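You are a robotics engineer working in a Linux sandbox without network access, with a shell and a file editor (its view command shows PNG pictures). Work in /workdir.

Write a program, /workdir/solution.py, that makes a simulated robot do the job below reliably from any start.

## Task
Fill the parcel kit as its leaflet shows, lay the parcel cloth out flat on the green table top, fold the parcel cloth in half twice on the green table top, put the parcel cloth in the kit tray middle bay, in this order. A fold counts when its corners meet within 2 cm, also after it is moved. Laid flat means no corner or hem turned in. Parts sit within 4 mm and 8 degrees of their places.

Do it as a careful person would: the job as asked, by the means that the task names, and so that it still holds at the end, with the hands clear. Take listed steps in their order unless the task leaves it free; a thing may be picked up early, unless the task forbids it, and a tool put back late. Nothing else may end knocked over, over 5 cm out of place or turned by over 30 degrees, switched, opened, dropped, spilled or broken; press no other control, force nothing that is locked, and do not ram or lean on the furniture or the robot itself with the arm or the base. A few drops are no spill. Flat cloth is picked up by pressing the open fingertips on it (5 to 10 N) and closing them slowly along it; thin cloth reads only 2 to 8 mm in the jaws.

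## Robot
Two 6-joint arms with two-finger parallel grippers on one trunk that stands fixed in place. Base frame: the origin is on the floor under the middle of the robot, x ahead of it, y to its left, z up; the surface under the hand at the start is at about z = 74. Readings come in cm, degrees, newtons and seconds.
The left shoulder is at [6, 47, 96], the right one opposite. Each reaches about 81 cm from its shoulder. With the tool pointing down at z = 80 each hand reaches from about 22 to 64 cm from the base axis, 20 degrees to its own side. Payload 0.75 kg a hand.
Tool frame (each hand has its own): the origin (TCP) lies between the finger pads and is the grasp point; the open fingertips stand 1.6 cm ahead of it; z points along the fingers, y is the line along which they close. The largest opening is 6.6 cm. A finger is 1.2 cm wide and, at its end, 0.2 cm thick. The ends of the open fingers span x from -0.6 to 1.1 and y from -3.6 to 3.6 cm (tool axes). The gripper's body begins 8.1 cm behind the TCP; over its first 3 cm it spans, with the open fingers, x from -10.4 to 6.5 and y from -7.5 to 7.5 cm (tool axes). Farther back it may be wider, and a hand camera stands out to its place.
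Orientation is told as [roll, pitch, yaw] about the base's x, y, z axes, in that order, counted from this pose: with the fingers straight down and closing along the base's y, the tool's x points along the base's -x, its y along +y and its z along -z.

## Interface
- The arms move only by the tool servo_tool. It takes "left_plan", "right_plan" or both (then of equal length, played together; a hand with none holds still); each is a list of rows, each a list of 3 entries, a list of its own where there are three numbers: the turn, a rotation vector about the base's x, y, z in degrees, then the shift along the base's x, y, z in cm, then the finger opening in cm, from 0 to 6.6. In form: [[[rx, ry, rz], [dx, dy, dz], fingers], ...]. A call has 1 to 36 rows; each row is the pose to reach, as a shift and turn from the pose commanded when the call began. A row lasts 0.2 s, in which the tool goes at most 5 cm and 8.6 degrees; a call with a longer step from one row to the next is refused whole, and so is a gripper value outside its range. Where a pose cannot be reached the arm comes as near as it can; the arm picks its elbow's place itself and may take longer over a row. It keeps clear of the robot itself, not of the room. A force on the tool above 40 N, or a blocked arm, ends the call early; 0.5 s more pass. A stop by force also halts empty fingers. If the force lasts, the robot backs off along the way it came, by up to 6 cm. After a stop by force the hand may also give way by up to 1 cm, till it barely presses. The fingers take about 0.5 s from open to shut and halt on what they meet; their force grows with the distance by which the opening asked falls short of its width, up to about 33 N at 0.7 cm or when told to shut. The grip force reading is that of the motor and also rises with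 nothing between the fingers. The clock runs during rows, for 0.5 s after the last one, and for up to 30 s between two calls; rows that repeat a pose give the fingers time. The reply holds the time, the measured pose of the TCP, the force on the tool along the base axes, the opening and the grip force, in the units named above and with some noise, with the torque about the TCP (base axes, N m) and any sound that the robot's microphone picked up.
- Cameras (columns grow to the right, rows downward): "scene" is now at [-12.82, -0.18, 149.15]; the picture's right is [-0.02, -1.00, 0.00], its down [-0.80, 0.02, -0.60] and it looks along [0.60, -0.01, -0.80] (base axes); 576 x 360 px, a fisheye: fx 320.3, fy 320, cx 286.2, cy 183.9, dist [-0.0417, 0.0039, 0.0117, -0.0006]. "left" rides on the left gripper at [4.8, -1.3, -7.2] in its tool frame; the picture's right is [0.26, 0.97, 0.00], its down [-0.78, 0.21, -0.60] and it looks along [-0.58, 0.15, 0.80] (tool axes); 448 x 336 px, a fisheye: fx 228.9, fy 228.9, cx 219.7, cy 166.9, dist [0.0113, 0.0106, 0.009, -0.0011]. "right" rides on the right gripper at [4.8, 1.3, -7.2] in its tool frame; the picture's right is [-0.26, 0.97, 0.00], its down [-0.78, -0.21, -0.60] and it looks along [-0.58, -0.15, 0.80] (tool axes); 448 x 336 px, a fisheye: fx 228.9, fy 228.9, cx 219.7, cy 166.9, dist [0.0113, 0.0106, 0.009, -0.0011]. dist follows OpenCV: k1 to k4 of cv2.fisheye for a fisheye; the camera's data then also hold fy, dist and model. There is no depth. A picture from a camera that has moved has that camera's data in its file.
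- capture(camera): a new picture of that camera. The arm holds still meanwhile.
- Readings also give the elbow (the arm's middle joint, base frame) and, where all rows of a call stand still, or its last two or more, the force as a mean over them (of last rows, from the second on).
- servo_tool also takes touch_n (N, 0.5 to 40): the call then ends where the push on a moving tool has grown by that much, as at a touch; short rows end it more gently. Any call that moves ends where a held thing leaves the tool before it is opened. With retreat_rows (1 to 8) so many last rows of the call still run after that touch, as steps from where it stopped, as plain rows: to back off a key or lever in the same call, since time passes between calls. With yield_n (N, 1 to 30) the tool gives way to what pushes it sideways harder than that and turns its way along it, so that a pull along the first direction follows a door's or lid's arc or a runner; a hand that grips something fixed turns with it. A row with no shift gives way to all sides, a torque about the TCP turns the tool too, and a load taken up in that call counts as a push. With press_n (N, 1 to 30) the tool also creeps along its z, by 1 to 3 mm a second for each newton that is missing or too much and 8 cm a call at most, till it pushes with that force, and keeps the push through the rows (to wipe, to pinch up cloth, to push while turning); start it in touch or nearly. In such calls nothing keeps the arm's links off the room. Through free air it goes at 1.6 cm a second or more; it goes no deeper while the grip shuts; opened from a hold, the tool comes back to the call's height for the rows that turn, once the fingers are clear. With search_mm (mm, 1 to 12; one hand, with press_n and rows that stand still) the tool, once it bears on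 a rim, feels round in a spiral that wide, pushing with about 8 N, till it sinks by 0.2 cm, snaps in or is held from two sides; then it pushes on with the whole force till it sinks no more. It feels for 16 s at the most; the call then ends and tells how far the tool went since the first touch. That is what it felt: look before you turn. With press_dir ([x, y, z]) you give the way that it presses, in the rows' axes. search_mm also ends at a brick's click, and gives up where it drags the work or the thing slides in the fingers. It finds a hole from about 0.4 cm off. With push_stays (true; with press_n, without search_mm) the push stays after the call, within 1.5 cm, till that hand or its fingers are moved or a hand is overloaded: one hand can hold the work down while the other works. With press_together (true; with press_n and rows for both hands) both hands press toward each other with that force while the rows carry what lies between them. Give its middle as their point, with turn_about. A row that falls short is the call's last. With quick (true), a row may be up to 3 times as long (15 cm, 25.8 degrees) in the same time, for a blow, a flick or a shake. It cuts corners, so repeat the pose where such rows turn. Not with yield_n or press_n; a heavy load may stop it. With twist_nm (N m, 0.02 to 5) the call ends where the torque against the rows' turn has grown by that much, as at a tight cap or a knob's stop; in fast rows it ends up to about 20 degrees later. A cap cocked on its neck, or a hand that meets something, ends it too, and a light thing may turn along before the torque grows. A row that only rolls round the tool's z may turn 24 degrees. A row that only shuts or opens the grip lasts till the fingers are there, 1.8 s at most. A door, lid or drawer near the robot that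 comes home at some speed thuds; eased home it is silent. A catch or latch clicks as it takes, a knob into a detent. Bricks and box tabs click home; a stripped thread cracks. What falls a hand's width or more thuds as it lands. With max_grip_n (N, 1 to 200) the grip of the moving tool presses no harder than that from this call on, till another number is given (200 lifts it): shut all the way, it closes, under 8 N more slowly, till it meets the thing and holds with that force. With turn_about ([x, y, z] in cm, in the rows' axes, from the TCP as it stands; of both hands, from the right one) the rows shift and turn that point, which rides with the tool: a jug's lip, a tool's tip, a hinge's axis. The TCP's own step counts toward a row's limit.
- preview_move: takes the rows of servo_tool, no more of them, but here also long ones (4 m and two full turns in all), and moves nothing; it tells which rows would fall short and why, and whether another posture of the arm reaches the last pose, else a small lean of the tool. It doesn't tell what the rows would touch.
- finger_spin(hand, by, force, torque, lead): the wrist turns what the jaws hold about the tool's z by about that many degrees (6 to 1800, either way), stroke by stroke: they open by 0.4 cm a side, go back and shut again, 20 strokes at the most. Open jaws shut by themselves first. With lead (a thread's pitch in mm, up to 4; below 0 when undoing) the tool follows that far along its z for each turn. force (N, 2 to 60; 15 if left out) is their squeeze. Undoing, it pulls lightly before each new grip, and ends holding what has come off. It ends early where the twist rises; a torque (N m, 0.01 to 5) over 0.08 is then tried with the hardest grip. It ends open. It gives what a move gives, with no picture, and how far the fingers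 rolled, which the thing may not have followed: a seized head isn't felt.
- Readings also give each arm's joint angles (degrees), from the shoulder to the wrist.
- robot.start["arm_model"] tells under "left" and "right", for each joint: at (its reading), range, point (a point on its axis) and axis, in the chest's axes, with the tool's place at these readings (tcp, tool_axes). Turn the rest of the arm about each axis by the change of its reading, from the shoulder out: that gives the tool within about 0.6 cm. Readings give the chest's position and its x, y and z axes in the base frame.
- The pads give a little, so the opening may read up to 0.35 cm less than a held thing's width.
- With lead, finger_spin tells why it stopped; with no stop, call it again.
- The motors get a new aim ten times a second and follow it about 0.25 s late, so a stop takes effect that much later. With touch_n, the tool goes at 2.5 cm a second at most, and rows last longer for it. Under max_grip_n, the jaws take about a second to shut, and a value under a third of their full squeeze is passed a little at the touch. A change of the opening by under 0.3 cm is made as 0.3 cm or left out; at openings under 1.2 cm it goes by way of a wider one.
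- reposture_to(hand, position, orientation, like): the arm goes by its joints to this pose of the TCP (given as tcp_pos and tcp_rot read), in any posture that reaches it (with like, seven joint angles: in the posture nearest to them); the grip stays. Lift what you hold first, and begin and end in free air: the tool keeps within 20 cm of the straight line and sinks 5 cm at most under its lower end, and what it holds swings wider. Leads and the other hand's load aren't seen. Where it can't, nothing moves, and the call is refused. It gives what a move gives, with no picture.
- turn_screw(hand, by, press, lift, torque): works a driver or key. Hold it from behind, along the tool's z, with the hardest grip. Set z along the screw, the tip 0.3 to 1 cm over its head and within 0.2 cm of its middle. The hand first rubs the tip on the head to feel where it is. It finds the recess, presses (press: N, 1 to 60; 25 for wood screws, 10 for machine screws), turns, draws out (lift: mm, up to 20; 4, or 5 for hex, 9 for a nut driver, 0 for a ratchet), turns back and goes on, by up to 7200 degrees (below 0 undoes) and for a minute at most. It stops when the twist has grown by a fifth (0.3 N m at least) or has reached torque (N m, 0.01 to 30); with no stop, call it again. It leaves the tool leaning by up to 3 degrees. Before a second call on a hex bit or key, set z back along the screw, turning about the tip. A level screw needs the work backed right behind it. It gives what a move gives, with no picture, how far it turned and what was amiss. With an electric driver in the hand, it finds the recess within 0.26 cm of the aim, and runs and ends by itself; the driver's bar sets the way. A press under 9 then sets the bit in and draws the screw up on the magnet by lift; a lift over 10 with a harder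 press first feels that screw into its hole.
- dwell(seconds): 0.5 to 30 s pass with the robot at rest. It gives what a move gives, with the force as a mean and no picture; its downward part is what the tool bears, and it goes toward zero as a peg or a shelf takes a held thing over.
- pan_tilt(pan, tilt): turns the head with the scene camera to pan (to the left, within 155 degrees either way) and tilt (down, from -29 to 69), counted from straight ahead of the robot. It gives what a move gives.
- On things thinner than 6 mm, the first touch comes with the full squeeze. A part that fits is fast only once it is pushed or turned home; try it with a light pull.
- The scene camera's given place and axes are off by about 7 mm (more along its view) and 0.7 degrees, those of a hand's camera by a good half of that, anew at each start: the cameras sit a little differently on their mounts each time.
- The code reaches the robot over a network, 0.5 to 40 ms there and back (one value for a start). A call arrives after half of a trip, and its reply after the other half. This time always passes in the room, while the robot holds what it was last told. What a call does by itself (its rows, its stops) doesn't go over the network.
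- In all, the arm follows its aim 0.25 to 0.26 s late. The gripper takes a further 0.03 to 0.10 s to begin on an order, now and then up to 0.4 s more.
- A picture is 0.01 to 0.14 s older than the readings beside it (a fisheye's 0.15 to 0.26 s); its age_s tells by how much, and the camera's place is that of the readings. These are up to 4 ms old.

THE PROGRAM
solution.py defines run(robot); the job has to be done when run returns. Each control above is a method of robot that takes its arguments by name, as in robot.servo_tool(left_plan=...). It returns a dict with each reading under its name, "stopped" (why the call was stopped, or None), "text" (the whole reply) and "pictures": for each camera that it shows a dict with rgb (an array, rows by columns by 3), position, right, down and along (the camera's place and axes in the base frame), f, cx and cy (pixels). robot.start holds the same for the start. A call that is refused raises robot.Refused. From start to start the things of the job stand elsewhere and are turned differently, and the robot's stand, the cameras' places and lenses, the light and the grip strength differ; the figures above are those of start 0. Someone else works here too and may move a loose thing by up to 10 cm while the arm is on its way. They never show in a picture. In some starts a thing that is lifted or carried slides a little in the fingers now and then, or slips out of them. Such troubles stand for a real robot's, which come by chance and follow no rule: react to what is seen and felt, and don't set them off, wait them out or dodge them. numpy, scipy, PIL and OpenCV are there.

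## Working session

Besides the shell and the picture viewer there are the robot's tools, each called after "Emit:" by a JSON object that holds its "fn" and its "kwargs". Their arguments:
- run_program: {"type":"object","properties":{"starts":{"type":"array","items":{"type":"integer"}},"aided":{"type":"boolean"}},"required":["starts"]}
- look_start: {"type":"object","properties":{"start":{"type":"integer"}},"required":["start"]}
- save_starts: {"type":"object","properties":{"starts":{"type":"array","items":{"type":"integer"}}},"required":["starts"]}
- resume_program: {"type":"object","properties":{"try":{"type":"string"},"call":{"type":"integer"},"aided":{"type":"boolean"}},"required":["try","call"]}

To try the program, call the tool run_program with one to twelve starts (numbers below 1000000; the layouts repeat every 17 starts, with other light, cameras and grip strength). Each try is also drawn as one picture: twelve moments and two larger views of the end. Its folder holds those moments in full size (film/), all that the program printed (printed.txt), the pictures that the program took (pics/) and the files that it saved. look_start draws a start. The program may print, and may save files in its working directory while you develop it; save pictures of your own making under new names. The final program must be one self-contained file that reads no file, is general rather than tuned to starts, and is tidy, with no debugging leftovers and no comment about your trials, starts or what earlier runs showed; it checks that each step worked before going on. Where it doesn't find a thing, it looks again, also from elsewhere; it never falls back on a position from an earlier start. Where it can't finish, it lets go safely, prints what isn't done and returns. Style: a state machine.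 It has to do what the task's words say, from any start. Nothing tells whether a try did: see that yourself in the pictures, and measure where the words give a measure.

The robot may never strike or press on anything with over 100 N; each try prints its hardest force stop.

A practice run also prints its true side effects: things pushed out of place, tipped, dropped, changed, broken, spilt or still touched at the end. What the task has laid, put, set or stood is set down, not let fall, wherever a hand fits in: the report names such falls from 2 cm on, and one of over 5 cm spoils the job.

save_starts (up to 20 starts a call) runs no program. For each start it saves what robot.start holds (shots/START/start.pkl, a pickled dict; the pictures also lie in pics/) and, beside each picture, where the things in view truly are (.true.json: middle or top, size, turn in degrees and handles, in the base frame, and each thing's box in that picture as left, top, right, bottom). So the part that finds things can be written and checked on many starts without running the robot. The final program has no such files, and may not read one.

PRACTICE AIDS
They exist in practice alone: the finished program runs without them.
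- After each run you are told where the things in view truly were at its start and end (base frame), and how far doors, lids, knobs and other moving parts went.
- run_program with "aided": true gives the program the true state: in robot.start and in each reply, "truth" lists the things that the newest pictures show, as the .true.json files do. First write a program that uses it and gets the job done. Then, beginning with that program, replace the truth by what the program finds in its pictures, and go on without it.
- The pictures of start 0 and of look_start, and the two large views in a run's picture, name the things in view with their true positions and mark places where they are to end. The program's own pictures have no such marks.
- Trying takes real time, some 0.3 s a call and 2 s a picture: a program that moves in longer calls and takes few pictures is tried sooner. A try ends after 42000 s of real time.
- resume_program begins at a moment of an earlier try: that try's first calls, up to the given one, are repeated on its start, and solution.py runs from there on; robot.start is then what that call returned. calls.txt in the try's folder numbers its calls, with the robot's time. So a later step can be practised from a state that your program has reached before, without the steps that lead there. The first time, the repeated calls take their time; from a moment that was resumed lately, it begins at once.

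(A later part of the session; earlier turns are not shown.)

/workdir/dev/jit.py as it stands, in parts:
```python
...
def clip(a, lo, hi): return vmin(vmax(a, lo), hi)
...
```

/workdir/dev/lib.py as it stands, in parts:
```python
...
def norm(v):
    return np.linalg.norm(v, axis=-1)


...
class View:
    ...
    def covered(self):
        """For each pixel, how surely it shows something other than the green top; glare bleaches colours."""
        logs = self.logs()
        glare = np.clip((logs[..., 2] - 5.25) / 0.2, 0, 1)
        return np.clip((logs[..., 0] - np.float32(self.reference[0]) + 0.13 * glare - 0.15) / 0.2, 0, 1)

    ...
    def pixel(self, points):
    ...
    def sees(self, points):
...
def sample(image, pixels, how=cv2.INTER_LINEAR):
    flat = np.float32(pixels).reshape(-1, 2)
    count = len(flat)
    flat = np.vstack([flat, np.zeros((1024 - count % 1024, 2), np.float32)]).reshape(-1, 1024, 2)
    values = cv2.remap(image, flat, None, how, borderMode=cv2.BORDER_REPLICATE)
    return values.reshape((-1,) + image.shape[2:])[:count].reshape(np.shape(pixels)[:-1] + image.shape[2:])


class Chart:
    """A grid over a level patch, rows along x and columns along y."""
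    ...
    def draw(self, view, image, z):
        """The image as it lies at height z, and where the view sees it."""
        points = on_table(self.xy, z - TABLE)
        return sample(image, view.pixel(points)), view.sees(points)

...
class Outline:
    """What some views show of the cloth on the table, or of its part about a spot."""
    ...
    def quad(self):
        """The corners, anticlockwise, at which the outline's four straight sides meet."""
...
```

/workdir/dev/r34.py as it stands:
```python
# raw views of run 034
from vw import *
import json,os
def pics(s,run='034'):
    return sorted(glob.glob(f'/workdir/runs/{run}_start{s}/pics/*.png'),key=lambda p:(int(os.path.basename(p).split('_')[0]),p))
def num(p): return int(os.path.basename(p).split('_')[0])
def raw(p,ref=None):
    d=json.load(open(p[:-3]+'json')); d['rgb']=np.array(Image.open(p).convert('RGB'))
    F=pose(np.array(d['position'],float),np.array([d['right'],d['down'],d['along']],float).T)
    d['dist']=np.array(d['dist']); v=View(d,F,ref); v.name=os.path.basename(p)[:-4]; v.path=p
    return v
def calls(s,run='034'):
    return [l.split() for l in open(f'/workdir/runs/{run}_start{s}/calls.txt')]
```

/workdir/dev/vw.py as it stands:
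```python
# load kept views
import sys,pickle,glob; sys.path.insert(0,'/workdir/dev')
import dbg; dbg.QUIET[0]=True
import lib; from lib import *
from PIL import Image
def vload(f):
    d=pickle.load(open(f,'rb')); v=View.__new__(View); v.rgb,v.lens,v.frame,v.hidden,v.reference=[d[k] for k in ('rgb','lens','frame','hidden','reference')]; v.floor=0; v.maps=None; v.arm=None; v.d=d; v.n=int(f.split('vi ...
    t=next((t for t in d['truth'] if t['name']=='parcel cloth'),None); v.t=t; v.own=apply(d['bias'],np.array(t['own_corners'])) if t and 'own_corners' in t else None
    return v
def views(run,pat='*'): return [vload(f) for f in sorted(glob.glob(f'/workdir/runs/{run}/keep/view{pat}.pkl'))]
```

```bash
cd /workdir/dev; cat > t99.py <<'EOF'
from r34 import *
import multiprocessing as mp
np.set_printoptions(suppress=True,linewidth=250,precision=1,floatmode='fixed',sign=' ')
def one(s):
    P=[p for p in pics(s) if 'scene' in p][-22:]
    out=[]
    for p in P:
        try:
            v=raw(p); o=Outline([v],17.9,right=-14); q=o.quad()
        except Exception as e: continue
        sides=norm(np.roll(q,-1,0)-q)
        out.append((v.name,o.area,sides,q))
    return s,out
if __name__=='__main__':
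    with mp.Pool(4) as p: R=p.map(one,range(221,233))
    pickle.dump(R,open('t99.pkl','wb'))
    for s,out in R:
        print(s)
        for n,a,sides,q in out[-14:]: print('  ',n,int(a),sides,q[:,:2].ravel())
EOF
time python3 t99.py | head -120; nproc
```

```text
221
   743_scene 1317 [ 31.0  52.6  31.0  52.1] [ 22.4 -12.3  53.4 -12.8  53.4  39.8  22.4  39.8]
   746_scene 1318 [ 31.0  52.6  31.0  52.0] [ 22.4 -12.2  53.4 -12.8  53.4  39.8  22.4  39.8]
   762_scene 2675 [ 55.4  53.3  55.4  51.6] [ 22.4 -11.8  77.8 -13.5  77.8  39.8  22.4  39.8]
   765_scene 2677 [ 55.4  53.3  55.4  51.6] [ 22.4 -11.8  77.8 -13.5  77.8  39.8  22.4  39.8]
   768_scene 2689 [ 55.4  53.5  55.4  51.6] [ 22.4 -11.8  77.8 -13.7  77.8  39.8  22.4  39.8]
   781_scene 1323 [ 31.4  52.5  31.4  52.7] [ 22.4 -12.9  53.8 -12.7  53.8  39.8  22.4  39.8]
   784_scene 1322 [ 31.4  52.5  31.4  52.6] [ 22.4 -12.8  53.8 -12.7  53.8  39.8  22.4  39.8]
   787_scene 1322 [ 31.4  52.5  31.4  52.6] [ 22.4 -12.8  53.8 -12.7  53.8  39.8  22.4  39.8]
   807_scene 1638 [ 49.8  53.8  49.6  53.8] [ 28.0 -14.0  77.8 -14.0  77.8  39.8  28.2  39.8]
   823_scene 1801 [ 49.0  53.8  51.9  53.9] [ 28.8 -14.0  77.8 -14.0  77.8  39.8  25.9  39.8]
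   844_scene 1383 [ 50.5  49.3  49.9  51.7] [ 27.4 -11.9  77.8  -9.5  77.8  39.8  27.9  39.8]
   845_scene 1384 [ 50.5  49.3  49.9  51.7] [ 27.4 -11.9  77.8  -9.5  77.8  39.8  27.9  39.8]
   862_scene 730 [ 35.0  35.7  35.0  35.7] [ 42.8   4.1  77.8   4.1  77.8  39.8  42.8  39.8]
   863_scene 730 [ 35.0  35.9  35.0  35.9] [ 42.8   3.9  77.8   3.9  77.8  39.8  42.8  39.8]
222
   515_scene 1236 [ 29.8  41.8  29.5  41.5] [ 24.3 -12.5  54.1 -11.9  53.4  29.9  23.9  28.9]
   539_scene 2465 [ 53.9  53.8  50.9  53.9] [ 23.9 -14.0  77.8 -14.0  77.8  39.8  26.9  39.8]
   584_scene 1225 [ 30.1  40.7  29.2  41.8] [ 23.9 -10.4  53.9 -12.1  55.7  28.6  26.6  31.3]
   595_scene 1225 [ 30.1  40.7  29.2  41.7] [ 23.9 -10.4  53.9 -12.1  55.7  28.6  26.6  31.3]
   609_scene 1186 [ 28.7  41.1  28.7  40.5] [ 25.2 -10.9  53.8 -13.7  53.6  27.4  24.9  29.6]
   628_scene 1032 [ 49.2  46.8  50.2  48.4] [ 28.6 -14.0  77.8 -14.0  77.8  32.8  27.6  34.4]
   660_scene 948 [ 35.5  53.8  36.0  53.8] [ 24.3 -14.0  59.8 -14.0  59.8  39.8  23.8  39.8]
   681_scene 1934 [ 55.4  53.8  55.4  53.8] [ 22.4 -14.0  77.8 -14.0  77.8  39.8  22.4  39.8]
   684_scene 1935 [ 55.4  53.8  55.4  53.8] [ 22.4 -14.0  77.8 -14.0  77.8  39.8  22.4  39.8]
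   687_scene 1938 [ 55.4  53.8  55.4  53.8] [ 22.4 -14.0  77.8 -14.0  77.8  39.8  22.4  39.8]
   688_scene 1937 [ 55.4  53.8  55.4  53.8] [ 22.4 -14.0  77.8 -14.0  77.8  39.8  22.4  39.8]
   705_scene 529 [ 17.6  30.5  16.9  30.0] [ 60.2   9.8  77.8   9.3  77.8  39.8  60.9  39.8]
   708_scene 529 [ 17.7  30.5  17.0  30.0] [ 60.2   9.8  77.8   9.3  77.8  39.8  60.8  39.8]
   709_scene 528 [ 17.6  30.5  17.0  30.0] [ 60.2   9.8  77.8   9.3  77.8  39.8  60.8  39.8]
223
   005_scene 685 [ 26.0  27.3  25.4  27.0] [ 51.8  12.8  77.8  12.5  77.8  39.8  52.4  39.8]
   357_scene 685 [ 26.0  27.4  25.4  27.0] [ 51.8  12.8  77.8  12.4  77.8  39.8  52.4  39.8]
   358_scene 685 [ 26.0  27.3  25.4  27.0] [ 51.8  12.8  77.8  12.5  77.8  39.8  52.4  39.8]
   362_scene 684 [ 26.0  27.4  25.4  27.0] [ 51.8  12.8  77.8  12.4  77.8  39.8  52.4  39.8]
   379_scene 791 [ 29.5  37.2  26.9  39.2] [ 27.1 -14.2  56.2  -9.2  51.8  27.8  25.1  25.0]
   393_scene 981 [ 27.2  39.1  25.7  40.4] [ 22.4  -8.9  49.5 -11.9  47.7  27.2  22.4  31.4]
   407_scene 1136 [ 26.9  41.9  27.2  41.6] [ 22.4 -11.6  49.3 -11.0  49.6  30.9  22.4  30.1]
   420_scene 1119 [ 27.2  41.7  26.9  41.2] [ 22.0 -10.3  49.1 -11.7  49.3  30.0  22.4  30.9]
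   440_scene 686 [ 26.0  27.3  25.4  27.0] [ 51.8  12.8  77.8  12.5  77.8  39.8  52.4  39.8]
   456_scene 1335 [ 43.2  53.8  43.2  53.8] [ 34.6 -14.0  77.8 -14.0  77.8  39.8  34.6  39.8]
   478_scene 685 [ 26.0  27.3  25.4  27.0] [ 51.8  12.8  77.8  12.5  77.8  39.8  52.4  39.8]
   479_scene 685 [ 26.0  27.3  25.4  27.0] [ 51.8  12.8  77.8  12.5  77.8  39.8  52.4  39.8]
   495_scene 685 [ 26.0  27.3  25.4  27.0] [ 51.8  12.8  77.8  12.5  77.8  39.8  52.4  39.8]
   496_scene 685 [ 26.0  27.3  25.4  27.0] [ 51.8  12.8  77.8  12.5  77.8  39.8  52.4  39.8]
224
   393_scene 972 [ 23.7  40.8  23.7  40.7] [54.1 -0.9 77.8 -1.0 77.8 39.8 54.1 39.8]
   409_scene 973 [ 23.7  40.8  23.7  40.7] [54.1 -0.9 77.8 -1.0 77.8 39.8 54.1 39.8]
   422_scene 973 [ 23.7  40.9  23.7  40.6] [54.1 -0.8 77.8 -1.1 77.8 39.8 54.1 39.8]
   435_scene 1062 [ 29.5  35.9  29.3  38.8] [24.1 -7.2 53.5 -4.5 52.7 31.3 23.3 31.6]
   448_scene 1114 [ 28.8  40.7  28.0  38.8] [ 22.4  -8.5  51.1 -11.6  50.4  29.0  22.4  30.3]
   461_scene 1146 [ 28.1  41.2  28.0  40.5] [ 22.4 -11.9  50.5 -10.8  50.0  30.4  22.1  28.5]
   474_scene 1158 [ 28.3  41.3  27.9  41.0] [ 22.2 -11.0  50.4 -12.1  50.3  29.2  22.4  29.9]
   492_scene 2008 [ 49.1  53.8  47.6  53.8] [ 28.7 -14.0  77.8 -14.0  77.8  39.8  30.2  39.8]
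   510_scene 1422 [ 43.2  53.8  43.2  53.8] [ 34.6 -14.0  77.8 -14.0  77.8  39.8  34.6  39.8]
   534_scene 971 [ 23.7  40.8  23.7  40.6] [54.1 -0.8 77.8 -1.0 77.8 39.8 54.1 39.8]
   535_scene 972 [ 23.6  40.9  23.7  40.6] [54.2 -0.8 77.8 -1.1 77.8 39.8 54.1 39.8]
   551_scene 973 [ 23.7  40.9  23.7  40.6] [54.1 -0.8 77.8 -1.1 77.8 39.8 54.1 39.8]
   554_scene 972 [ 23.6  40.8  23.7  40.7] [54.2 -0.9 77.8 -1.0 77.8 39.8 54.1 39.8]
   555_scene 972 [ 23.7  40.9  23.7  40.6] [54.1 -0.8 77.8 -1.1 77.8 39.8 54.1 39.8]
225
   336_scene 863 [ 20.0  47.9  18.5  43.0] [57.8 -5.3 77.8 -6.6 77.8 41.3 59.7 37.6]
   337_scene 863 [ 20.0  47.3  18.3  43.2] [57.8 -5.3 77.8 -6.6 77.8 40.8 59.7 37.9]
   341_scene 863 [ 20.0  47.8  18.5  42.9] [57.8 -5.3 77.8 -6.5 77.8 41.3 59.7 37.6]
   357_scene 864 [ 20.1  47.8  18.5  43.0] [57.8 -5.3 77.8 -6.6 77.8 41.2 59.7 37.6]
   370_scene 863 [ 20.0  47.8  18.5  43.0] [57.8 -5.3 77.8 -6.6 77.8 41.3 59.7 37.6]
   384_scene 1142 [ 29.5  41.5  28.9  40.2] [ 23.9 -10.5  53.4  -9.8  53.2  31.7  24.4  29.8]
   397_scene 1180 [ 29.5  40.9  28.2  40.5] [ 23.3  -9.2  52.7 -11.3  53.1  29.6  24.9  31.3]
   416_scene 1835 [ 49.8  53.8  48.9  53.8] [ 28.0 -14.0  77.8 -14.0  77.8  39.8  28.9  39.8]
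   434_scene 1385 [ 44.2  53.8  44.2  53.8] [ 33.6 -14.0  77.8 -14.0  77.8  39.8  33.6  39.8]
   458_scene 862 [ 20.0  47.3  18.3  43.2] [57.8 -5.3 77.8 -6.5 77.8 40.8 59.7 37.9]
   459_scene 862 [ 20.0  47.8  18.5  43.0] [57.8 -5.3 77.8 -6.5 77.8 41.3 59.7 37.6]
   476_scene 863 [ 20.0  48.1  18.6  42.8] [57.8 -5.3 77.8 -6.5 77.8 41.5 59.7 37.4]
   479_scene 863 [ 20.0  47.8  18.5  43.0] [57.8 -5.3 77.8 -6.5 77.8 41.3 59.7 37.6]
   480_scene 863 [ 20.0  47.3  18.3  43.2] [57.8 -5.3 77.8 -6.5 77.8 40.8 59.7 37.9]
226
   407_scene 2141 [ 55.7  54.4  55.4  49.0] [ 22.4  -9.2  77.8 -14.6  77.8  39.8  22.4  39.8]
   421_scene 2290 [ 55.4  51.4  55.4  51.2] [ 22.4 -11.4  77.8 -11.6  77.8  39.8  22.4  39.8]
   424_scene 2290 [ 55.4  51.4  55.4  51.2] [ 22.4 -11.4  77.8 -11.6  77.8  39.8  22.4  39.8]
   427_scene 2289 [ 55.4  51.4  55.4  51.3] [ 22.4 -11.5  77.8 -11.6  77.8  39.8  22.4  39.8]
   440_scene 2258 [ 55.5  53.7  55.4  50.5] [ 22.4 -10.7  77.8 -13.9  77.8  39.8  22.4  39.8]
   443_scene 2277 [ 55.5  53.8  55.4  50.5] [ 22.4 -10.7  77.8 -14.0  77.8  39.8  22.4  39.8]
   446_scene 2259 [ 55.5  53.8  55.4  50.5] [ 22.4 -10.7  77.8 -14.0  77.8  39.8  22.4  39.8]
   466_scene 2179 [ 49.1  53.8  49.0  53.8] [ 28.7 -14.0  77.8 -14.0  77.8  39.8  28.8  39.8]
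   482_scene 2083 [ 47.9  53.8  48.9  53.8] [ 29.9 -14.0  77.8 -14.0  77.8  39.8  28.9  39.8]
   505_scene 1608 [ 49.1  53.5  47.8  52.9] [ 28.7 -13.1  77.8 -13.7  77.8  39.8  30.0  39.8]
   506_scene 1609 [ 49.1  53.6  47.7  52.9] [ 28.7 -13.1  77.8 -13.8  77.8  39.8  30.1  39.8]
   522_scene 1186 [ 29.4  42.7  26.3  41.9] [48.4 -2.0 77.8 -2.9 77.8 39.8 51.5 39.8]
   525_scene 1186 [ 29.5  42.7  26.3  41.9] [48.4 -2.0 77.8 -2.9 77.8 39.8 51.5 39.8]
   526_scene 1186 [ 29.4  42.7  26.3  41.9] [48.4 -2.0 77.8 -2.9 77.8 39.8 51.5 39.8]
227
   362_scene 892 [ 30.0  38.5  25.2  39.7] [ 27.8 -13.5  57.7 -11.6  53.9  26.7  28.7  26.2]
   376_scene 1032 [ 30.0  40.3  25.7  41.6] [ 25.9 -11.8  55.9 -12.7  52.0  27.4  26.4  29.8]
   389_scene 1162 [ 29.3  38.5  29.3  40.7] [26.7 -8.0 55.9 -6.0 56.5 32.5 27.2 32.7]
   402_scene 1233 [ 29.4  41.8  30.1  40.9] [ 25.4  -9.4  54.7 -11.5  55.3  30.3  25.3  31.5]
   415_scene 1213 [ 29.6  41.4  29.2  40.6] [ 25.2 -10.0  54.7  -8.1  54.6  33.2  25.5  30.6]
   426_scene 1215 [ 29.7  41.4  29.1  40.6] [ 25.2 -10.0  54.8  -8.1  54.6  33.3  25.6  30.6]
   439_scene 1234 [ 29.5  42.0  29.9  40.7] [ 25.1  -9.5  54.6 -11.3  55.1  30.6  25.2  31.2]
   458_scene 1049 [ 48.5  49.9  47.8  49.3] [ 29.3 -14.0  77.8 -14.0  77.8  35.9  30.0  35.3]
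   474_scene 1298 [ 43.2  53.8  43.2  53.8] [ 34.6 -14.0  77.8 -14.0  77.8  39.8  34.6  39.8]
   495_scene 1416 [ 47.4  50.1  50.1  53.7] [ 30.5 -13.8  77.8 -10.3  77.8  39.8  27.7  39.8]
   496_scene 1417 [ 47.4  50.7  50.1  53.6] [ 30.5 -13.7  77.8 -10.9  77.8  39.8  27.7  39.8]
   512_scene 533 [ 15.4  35.3  14.6  35.0] [ 62.4   4.8  77.8   4.5  77.8  39.8  63.2  39.8]
   515_scene 533 [ 15.4  35.3  14.6  35.0] [ 62.4   4.8  77.8   4.5  77.8  39.8  63.2  39.8]
   516_scene 533 [ 15.4  35.3  14.7  35.0] [ 62.4   4.8  77.8   4.5  77.8  39.8  63.1  39.8]
228
   402_scene 505 [ 22.1  23.9  21.3  23.0] [ 55.7  16.8  77.8  15.9  77.8  39.8  56.5  39.8]
   418_scene 841 [ 30.5  39.6  23.6  38.8] [ 26.7 -14.0  56.8  -9.1  46.4  29.1  23.2  24.6]
   432_scene 946 [ 29.2  38.8  27.4  40.1] [ 22.4  -8.8  51.5 -11.6  49.5  27.2  22.4  31.4]
   446_scene 1154 [ 29.2  39.9  29.0  39.8] [24.2 -6.4 53.2 -3.3 51.5 36.5 22.7 33.4]
   460_scene 1158 [ 29.1  41.6  28.9  39.0] [ 22.0  -7.6  50.8 -11.5  51.3  30.1  22.4  31.4]
   474_scene 1177 [ 28.1  41.9  28.3  41.2] [ 22.4 -10.7  50.5 -10.5  50.7  31.3  22.4  30.5]
   488_scene 1167 [ 28.5  41.6  28.3  40.8] [ 21.9  -9.5  50.4 -11.3  50.7  30.3  22.4  31.2]
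   507_scene 1585 [ 49.8  53.8  49.3  53.8] [ 28.0 -14.0  77.8 -14.0  77.8  39.8  28.5  39.8]
   525_scene 962 [ 29.7  54.4  29.6  54.4] [ 30.2 -14.6  59.8 -14.0  58.7  40.4  29.0  39.8]
   546_scene 1404 [ 48.5  53.8  48.2  53.8] [ 29.3 -14.0  77.8 -14.0  77.8  39.8  29.6  39.8]
   547_scene 1406 [ 48.5  53.8  48.1  53.8] [ 29.3 -14.0  77.8 -14.0  77.8  39.8  29.7  39.8]
   562_scene 528 [ 23.1  53.8  21.4  53.8] [ 54.7 -14.0  77.8 -14.0  77.8  39.8  56.4  39.8]
   565_scene 528 [ 23.0  53.8  21.4  53.8] [ 54.8 -14.0  77.8 -14.0  77.8  39.8  56.4  39.8]
   566_scene 528 [ 23.0  53.8  21.4  53.8] [ 54.8 -14.0  77.8 -14.0  77.8  39.8  56.4  39.8]
2
real	0m10.822s
user	0m17.373s
sys	0m2.674s
```

```bash
cd /workdir/dev; cat > t100.py <<'EOF'
from r34 import *
np.set_printoptions(suppress=True,linewidth=250,precision=1,floatmode='fixed',sign=' ')
N={221:807,222:628,223:440,224:492,225:416,226:466,227:458,228:507,229:546,230:601,231:607,232:621}
def prof(v,ys,x0=36,z=74.15):
    xs=np.arange(18,62,0.05); out=[]
    for y in ys:
        P=np.stack([xs,xs*0+y,xs*0+z],-1); c=np.mean([sample(v.covered(),v.pixel(P+dy*Y)) for dy in (-.6,0,.6)],0); k=np.argmin(abs(xs-x0))
        s=v.sees(P)
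        a=k
        while a>0 and c[a]>0.5: a-=1
        b=k
        while b<len(xs)-1 and c[b]>0.5: b+=1
        out.append((xs[a] if s[a] else np.nan,xs[b] if s[b] else np.nan))
    return np.array(out)
ims=[]
for s,n in N.items():
    P=pics(s); sc=[p for p in P if 'scene' in p and num(p)<=n]
    v=raw(sc[-1]); ys=np.array([-4,0,5,10,15,20,25,30.]); r=prof(v,ys)
    f=raw(sc[-2]); rf=prof(f,ys[:-1])
    print(s,'strip w',r[:,1]-r[:,0],'near',r[:,0],'| flat',rf[:,1]-rf[:,0],rf[[0,-1],0])
    ch=Chart((24,-12),(50,38),0.08); im,_=ch.draw(v,v.rgb,74.15); ims.append(im[::-1,::-1])
rows=[np.hstack(ims[i:i+3]) for i in range(0,12,3)]
Image.fromarray(np.vstack(rows)).save('../pics/t100.png')
EOF
time python3 t100.py
```

```text
221 strip w [ 15.8  16.0  15.9  15.8  15.7  15.5  15.8  16.0] near [ 28.7  28.3  28.1  27.9  27.9  28.0  28.2  28.6] | flat [ nan  nan  nan  nan  nan  nan  nan] [ nan  nan]
222 strip w [ 16.6  15.9  15.9  15.9  16.0  16.4  16.5  15.9] near [ 28.4  28.4  28.2  28.1  27.9  27.8  28.0  28.3] | flat [ 29.6  29.2  28.7  28.5  28.5  29.0  29.7] [ 24.2  24.7]
223 strip w [ 15.8  16.0  16.0  16.2  16.0  15.9  16.1  15.9] near [ 28.5  28.4  28.3  28.2  28.2  28.3  28.4  28.5] | flat [ nan  nan  nan  nan  nan  nan  nan] [ nan  nan]
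224 strip w [ 16.0  16.1  15.9  15.8  15.8  15.5  15.4  15.2] near [ 29.2  29.2  29.2  29.3  29.3  29.6  29.8  30.1] | flat [ nan  nan  nan  nan  nan  nan  nan] [ nan  nan]
225 strip w [ 15.5  16.4  15.9  15.9  16.0  15.9  15.9  16.0] near [ 28.4  28.3  28.2  28.3  28.4  28.5  28.6  28.8] | flat [ 29.6  29.4  28.9  28.8  28.8  28.6  28.8] [ 23.3  24.5]
226 strip w [ 16.5  16.1  15.9  16.1  15.9  15.9  15.8  16.0] near [ 28.9  28.9  28.7  28.6  28.5  28.7  28.8  28.8] | flat [ nan  nan  nan  nan  nan  nan  nan] [ nan  nan]
227 strip w [ 16.2  16.3  16.2  16.1  16.1  16.1  16.2  16.0] near [ 29.7  29.5  29.4  29.5  29.5  29.7  29.9  30.1] | flat [ 29.9  29.7  29.7  29.5  29.6  30.0  30.2] [ 24.9  25.0]
228 strip w [ 15.9  17.4  15.9  15.9  16.0  15.9  15.8  15.3] near [ 28.2  28.2  28.1  28.2  28.2  28.3  28.5  29.0] | flat [ nan  nan  nan  nan  nan  nan  nan] [ nan  nan]
229 strip w [ 16.1  16.1  16.0  16.3  16.2  16.3  16.2  16.2] near [ 28.9  28.8  28.6  28.4  28.4  28.4  28.5  28.6] | flat [  nan   nan   nan   nan   nan   nan  30.2] [  nan  22.6]
230 strip w [ 15.6  15.8  15.6  15.7  15.9  15.6  15.9  15.8] near [ 28.7  28.6  28.7  28.4  28.2  28.3  28.4  28.9] | flat [ 29.1  29.2  29.1  29.2  29.4  29.7  30.0] [ 24.3  24.1]
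231 strip w [ 16.0  16.1  16.0  16.1  16.1  16.0  16.0  15.9] near [ 29.3  29.1  28.9  28.8  28.6  28.5  28.6  28.6] | flat [ nan  nan  nan  nan  nan  nan  nan] [ nan  nan]
232 strip w [ 15.6  16.0  15.8  15.7  16.0  15.9  16.0  16.0] near [ 29.5  29.2  29.1  29.0  28.9  28.9  29.0  29.4] | flat [ nan  nan  nan  nan  nan  nan  nan] [ nan  nan]
real	0m6.661s
user	0m6.369s
sys	0m0.405s
```

View /workdir/pics/t100.png

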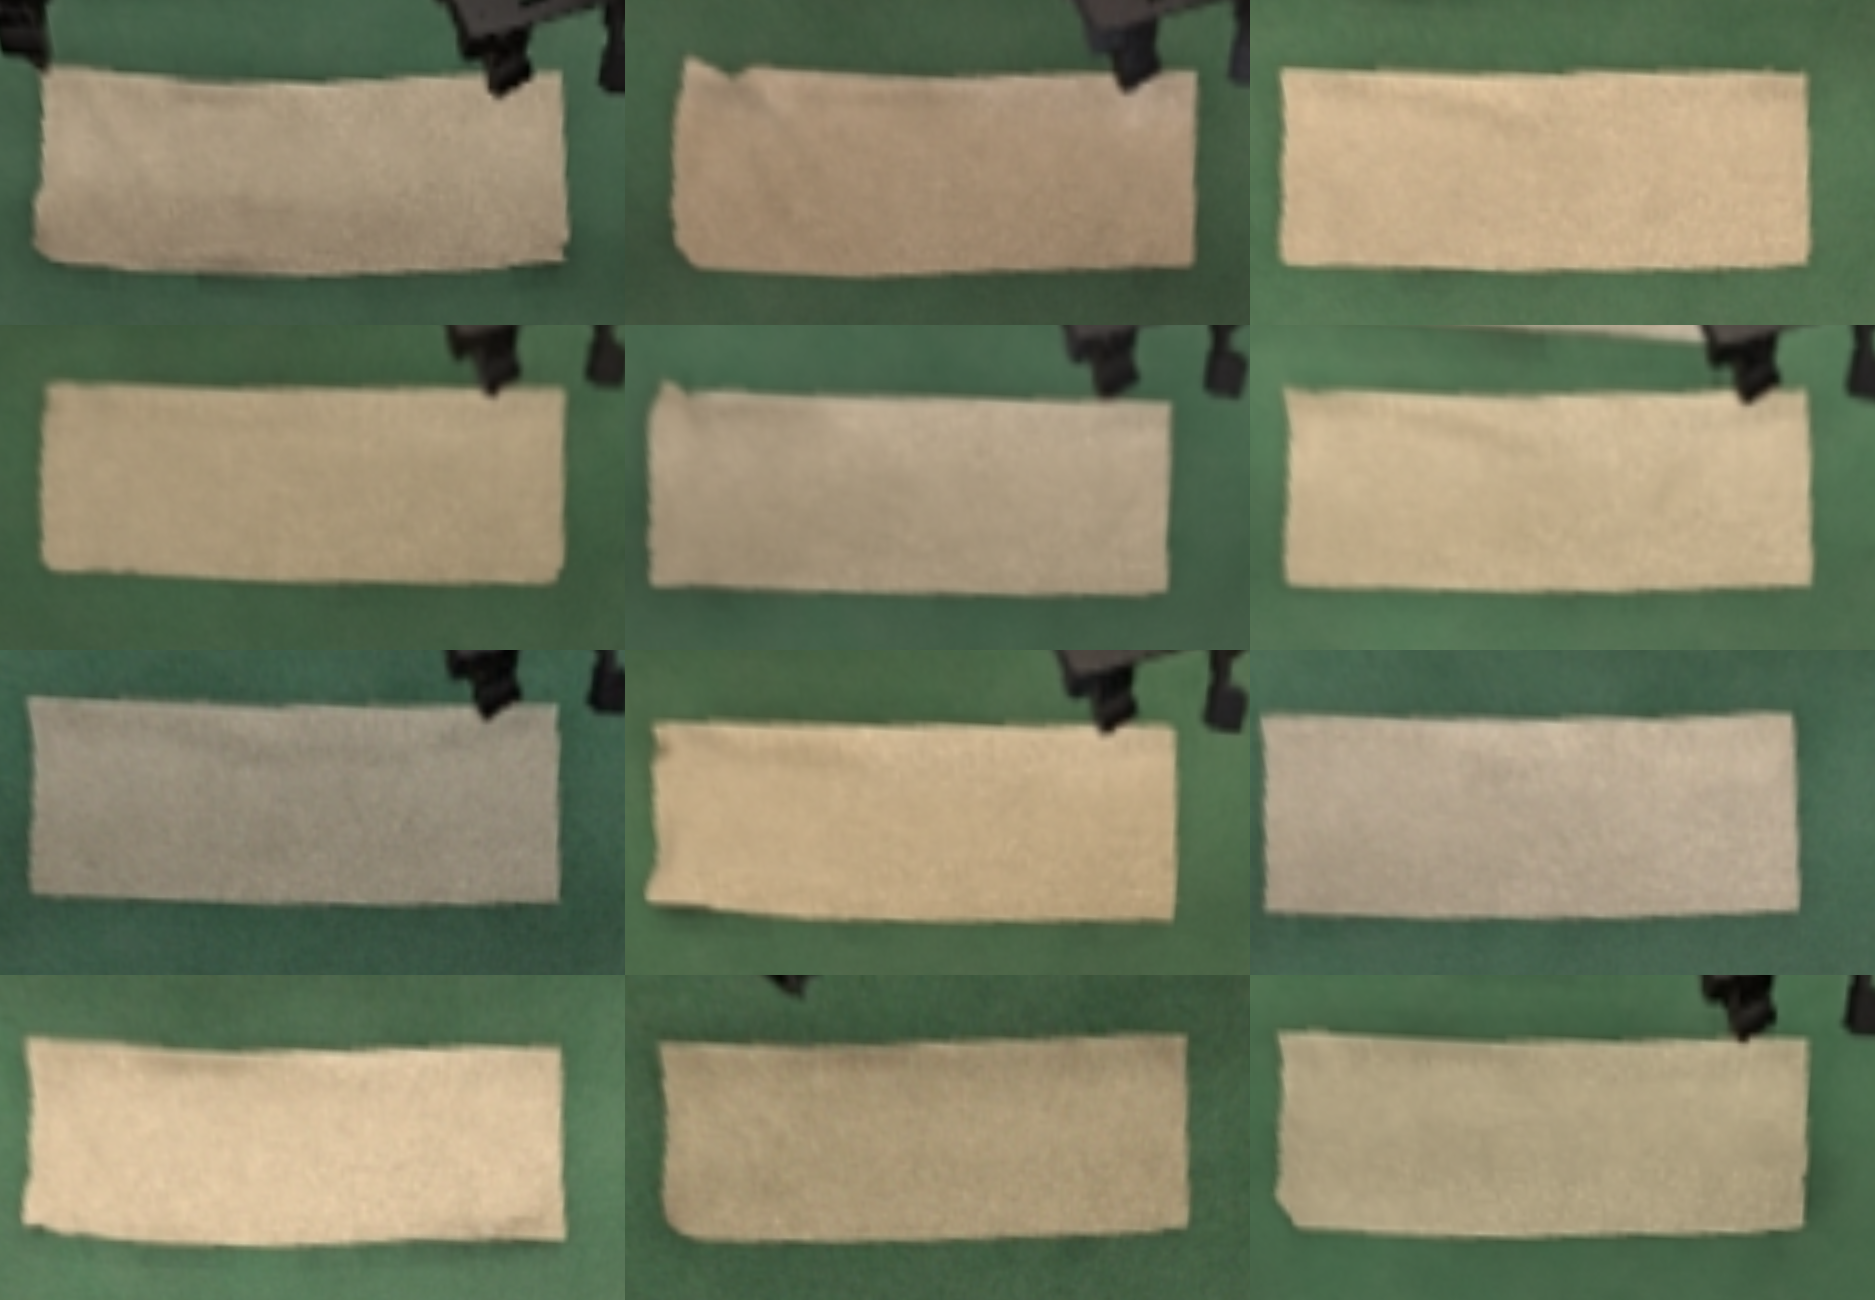

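```bash
cd /workdir/dev; cat > t101.py <<'EOF'
from r34 import *
N={221:807,222:628,223:440,224:492,225:416,226:466,227:458,228:507,229:546,230:601,231:607,232:621}
for s,n in N.items():
    print(s,[os.path.basename(p)[:-4] for p in pics(s) if num(p)>n])
EOF
python3 t101.py; grep -n "own_corners\|corners" ../runs/034_start222/printed.txt | head
```

```text
221 ['811_left', '812_right', '823_scene', '825_left', '842_left', '843_right', '844_scene', '845_scene', '847_right', '860_left', '861_right', '862_scene', '863_scene', '865_right', '885_right']
222 ['633_left', '634_right', '660_scene', '662_left', '679_left', '680_right', '681_scene', '683_right', '684_scene', '686_right', '687_scene', '688_scene', '690_right', '704_right', '705_scene', '707_right', '708_scene', '709_scene', '711_right', '733_right']
223 ['444_left', '445_right', '456_scene', '458_left', '475_left', '477_right', '478_scene', '479_scene', '481_right', '494_right', '495_scene', '496_scene', '498_right', '519_right']
224 ['496_left', '497_right', '510_scene', '512_left', '531_left', '533_right', '534_scene', '535_scene', '537_right', '550_right', '551_scene', '553_right', '554_scene', '555_scene', '557_right', '579_right']
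225 ['420_left', '421_right', '434_scene', '436_left', '455_left', '457_right', '458_scene', '459_scene', '461_right', '475_right', '476_scene', '478_right', '479_scene', '480_scene', '482_right', '503_right']
226 ['469_left', '470_right', '482_scene', '484_left', '503_left', '504_right', '505_scene', '506_scene', '508_right', '521_right', '522_scene', '524_right', '525_scene', '526_scene', '528_right', '550_right']
227 ['462_left', '463_right', '474_scene', '476_left', '493_left', '494_right', '495_scene', '496_scene', '498_right', '511_right', '512_scene', '514_right', '515_scene', '516_scene', '518_right', '538_right']
228 ['511_left', '512_right', '525_scene', '527_left', '544_left', '545_right', '546_scene', '547_scene', '549_right', '561_right', '562_scene', '564_right', '565_scene', '566_scene', '568_right', '591_right']
229 ['550_left', '551_right', '562_scene', '564_left', '581_left', '582_right', '583_scene', '584_scene', '586_right', '600_right', '601_scene', '602_scene', '604_right', '624_right']
230 ['605_left', '606_right', '617_scene', '619_left', '635_left', '636_right', '637_scene', '638_scene', '640_right', '653_right', '654_scene', '655_scene', '657_right', '677_right']
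231 ['610_left', '611_right', '622_scene', '624_left', '641_left', '643_right', '644_scene', '645_scene', '647_right', '660_right', '661_scene', '662_scene', '664_right', '684_right']
232 ['625_left', '626_right', '638_scene', '640_left', '658_left', '659_right', '660_scene', '661_scene', '663_right', '676_right', '677_scene', '679_right', '680_scene', '681_scene', '683_right', '704_right']
```

```bash
cd /workdir/dev; cat > t101.py <<'EOF'
from r34 import *
N={221:842,222:679,223:475,224:531,225:455,226:503,227:493,228:544,229:581,230:635,231:641,232:658}
def tiles(s):
    P=[p for p in pics(s) if num(p)>=N[s]]
    sel=[P[0],P[1],[p for p in P if 'right' in p][1]]
    out=[]
    for p in sel:
        v=raw(p)
        ch=Chart((25,0),(50,36),0.085); im,_=ch.draw(v,v.rgb,74.4); c,seen=ch.draw(v,v.covered(),74.4)
        g=cv2.GaussianBlur(np.log(im.astype(np.float32).mean(2)+4),(0,0),1.0)
        m=(c>0.5)&seen
        med=np.median(g[m]) if m.any() else 5
        e=np.uint8(np.clip(150+(g-med)*600,0,255))
        e=np.dstack([e]*3); e[~(c>0.5)]=(20,90,40)
        e=np.ascontiguousarray(e[::-1,::-1]); cv2.putText(e,f'{s} {v.name}',(3,14),0,0.5,(255,255,0),1)
        out.append(e)
    return out
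for k,S in enumerate(([221,222,223,224],[225,226,227,228],[229,230,231,232])):
    Image.fromarray(np.vstack([np.hstack(tiles(s)) for s in S])).save(f'../pics/t101_{k}.png')
EOF
python3 t101.py
```

```text
(no output)
```

View /workdir/pics/t101_0.png

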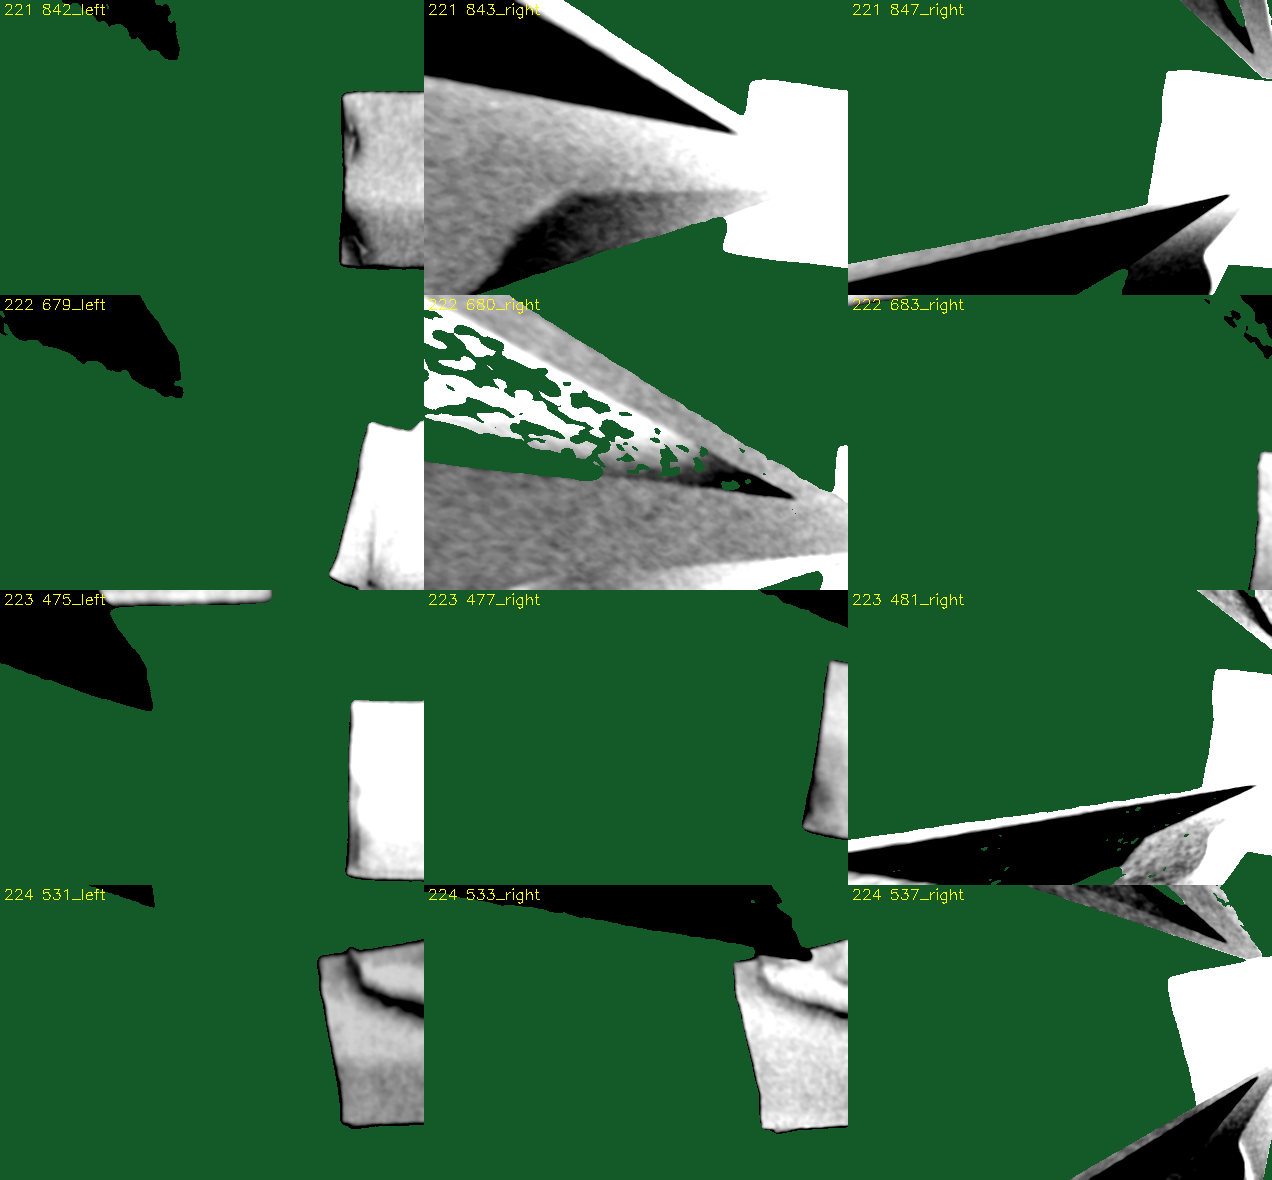

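View /workdir/pics/t101_1.png

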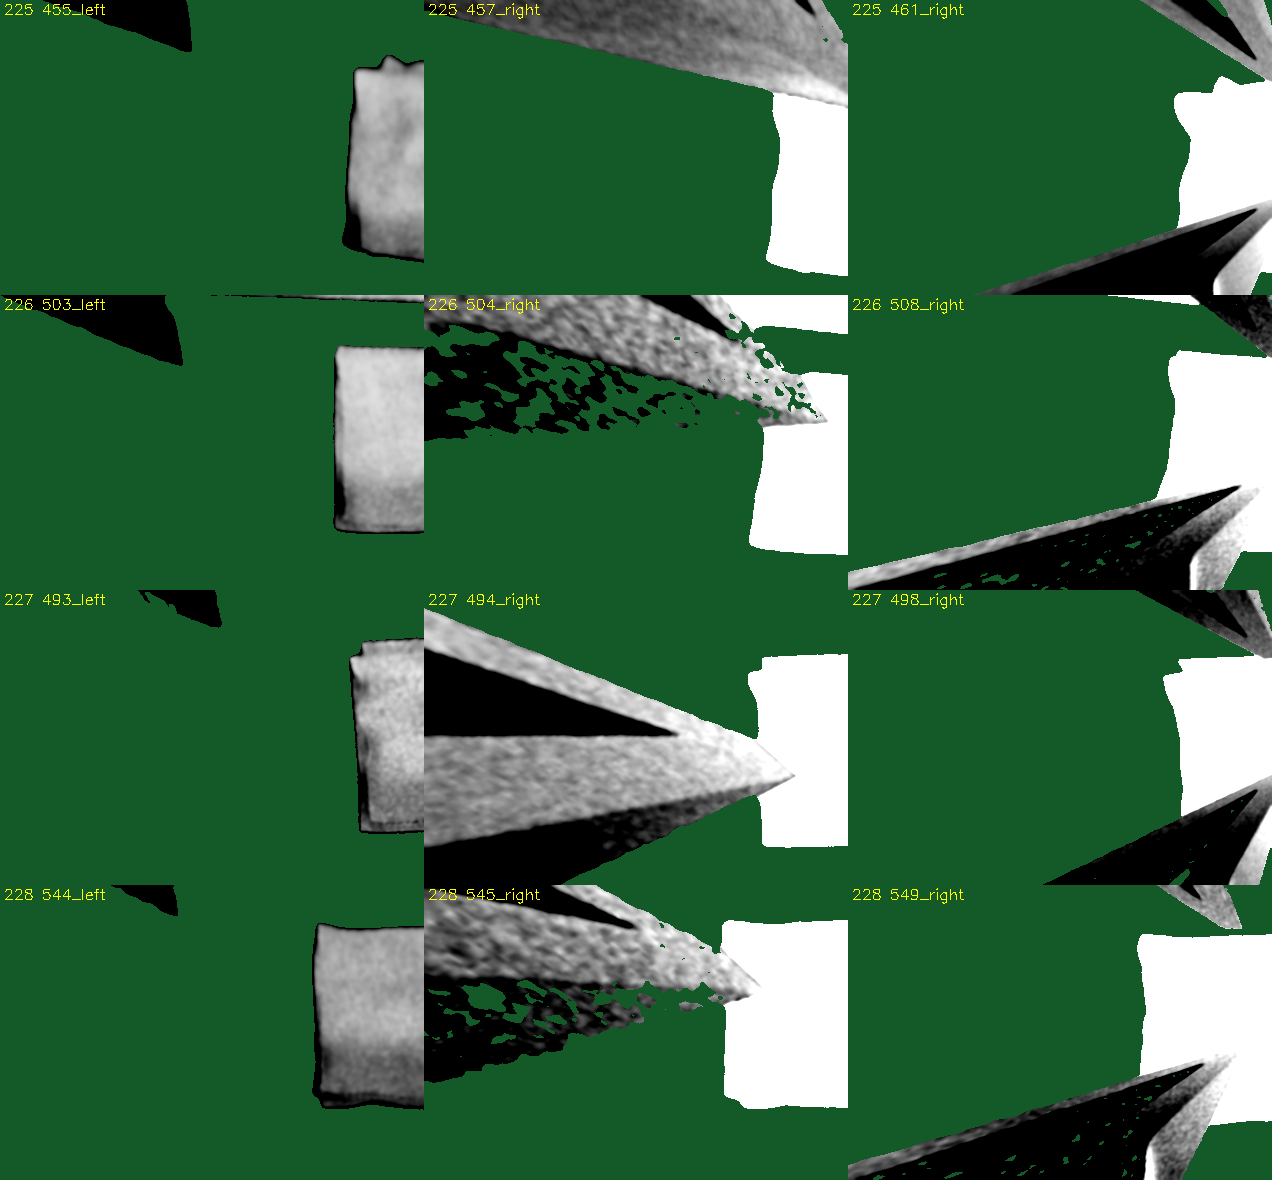

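View /workdir/pics/t101_2.png

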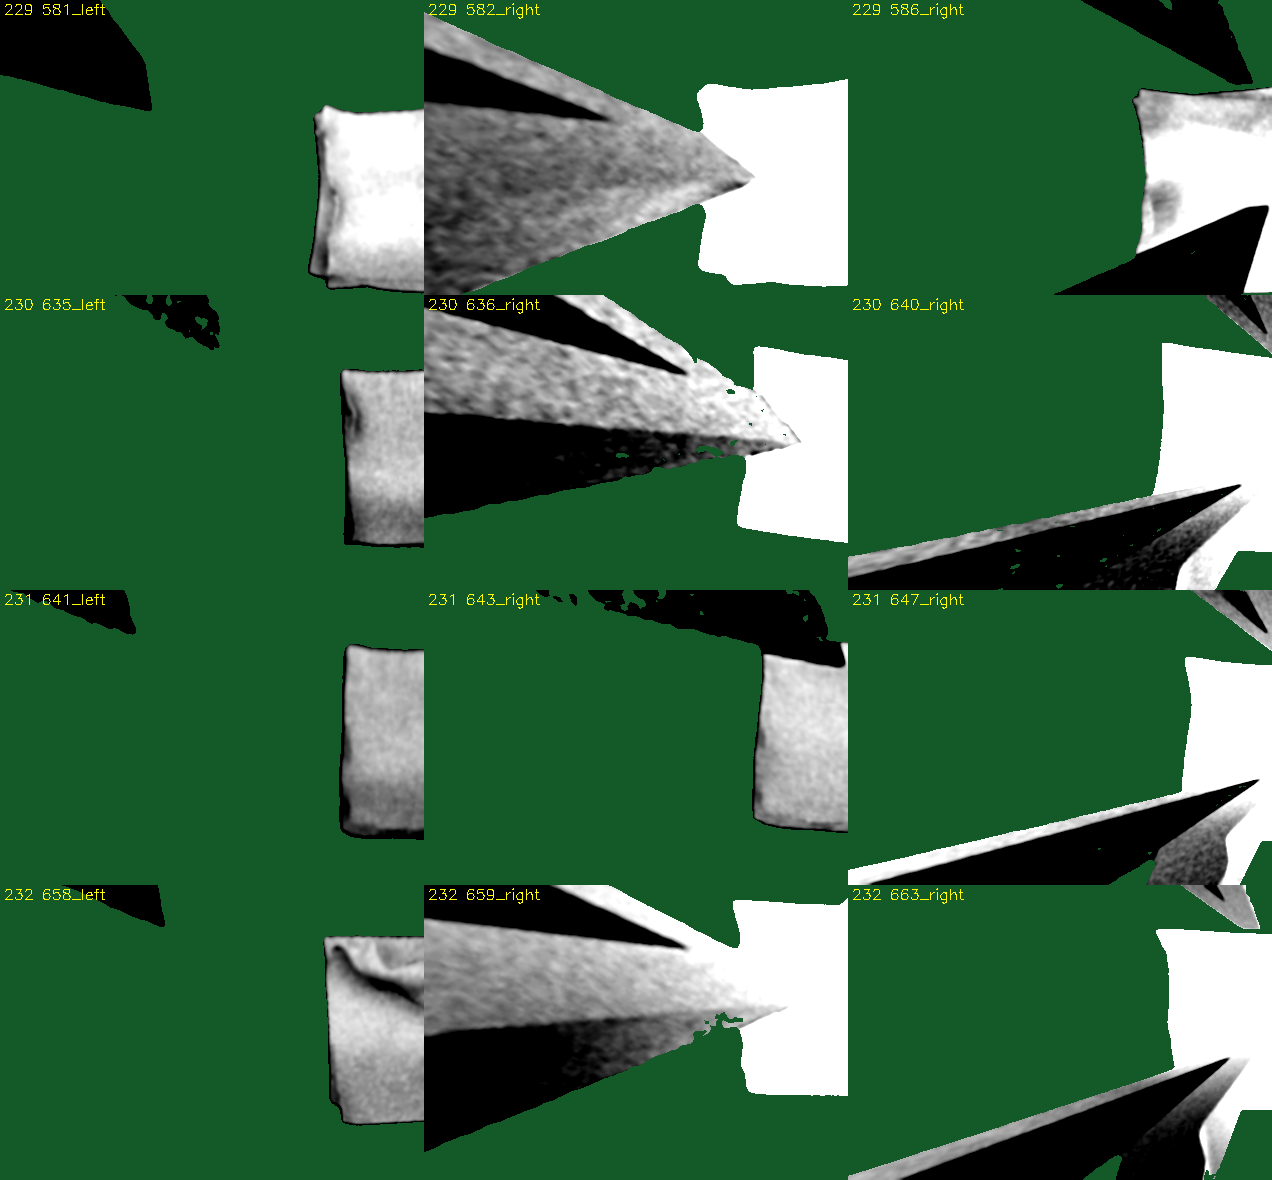

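```bash
cd /workdir/dev; cat > t101.py <<'EOF'
from r34 import *
N={221:842,222:679,223:475,224:531,225:455,226:503,227:493,228:544,229:581,230:635,231:641,232:658}
def tiles(s):
    P=[p for p in pics(s) if num(p)>=N[s]]
    out=[]
    for p in P[:2]:
        v=raw(p)
        ch=Chart((25,-20),(49,11),0.085); im,_=ch.draw(v,v.rgb,74.4); c,seen=ch.draw(v,v.covered(),74.4)
        g=cv2.GaussianBlur(np.log(im.astype(np.float32).mean(2)+4),(0,0),1.0)
        med=np.median(g[100:180,120:240])
        e=np.uint8(np.clip(160+(g-med)*600,0,255))
        e=np.dstack([e]*3); e[~(c>0.5)]=(20,90,40)
        e=np.ascontiguousarray(e[::-1,::-1]); cv2.putText(e,f'{s} {v.name}',(3,14),0,0.5,(255,255,0),1)
        out.append(e)
    return out
T=[np.hstack(tiles(s)) for s in N]
Image.fromarray(np.vstack([np.hstack(T[i:i+2]) for i in range(0,12,2)])).save('../pics/t101_0.png')
EOF
python3 t101.py
```

```text
(no output)
```

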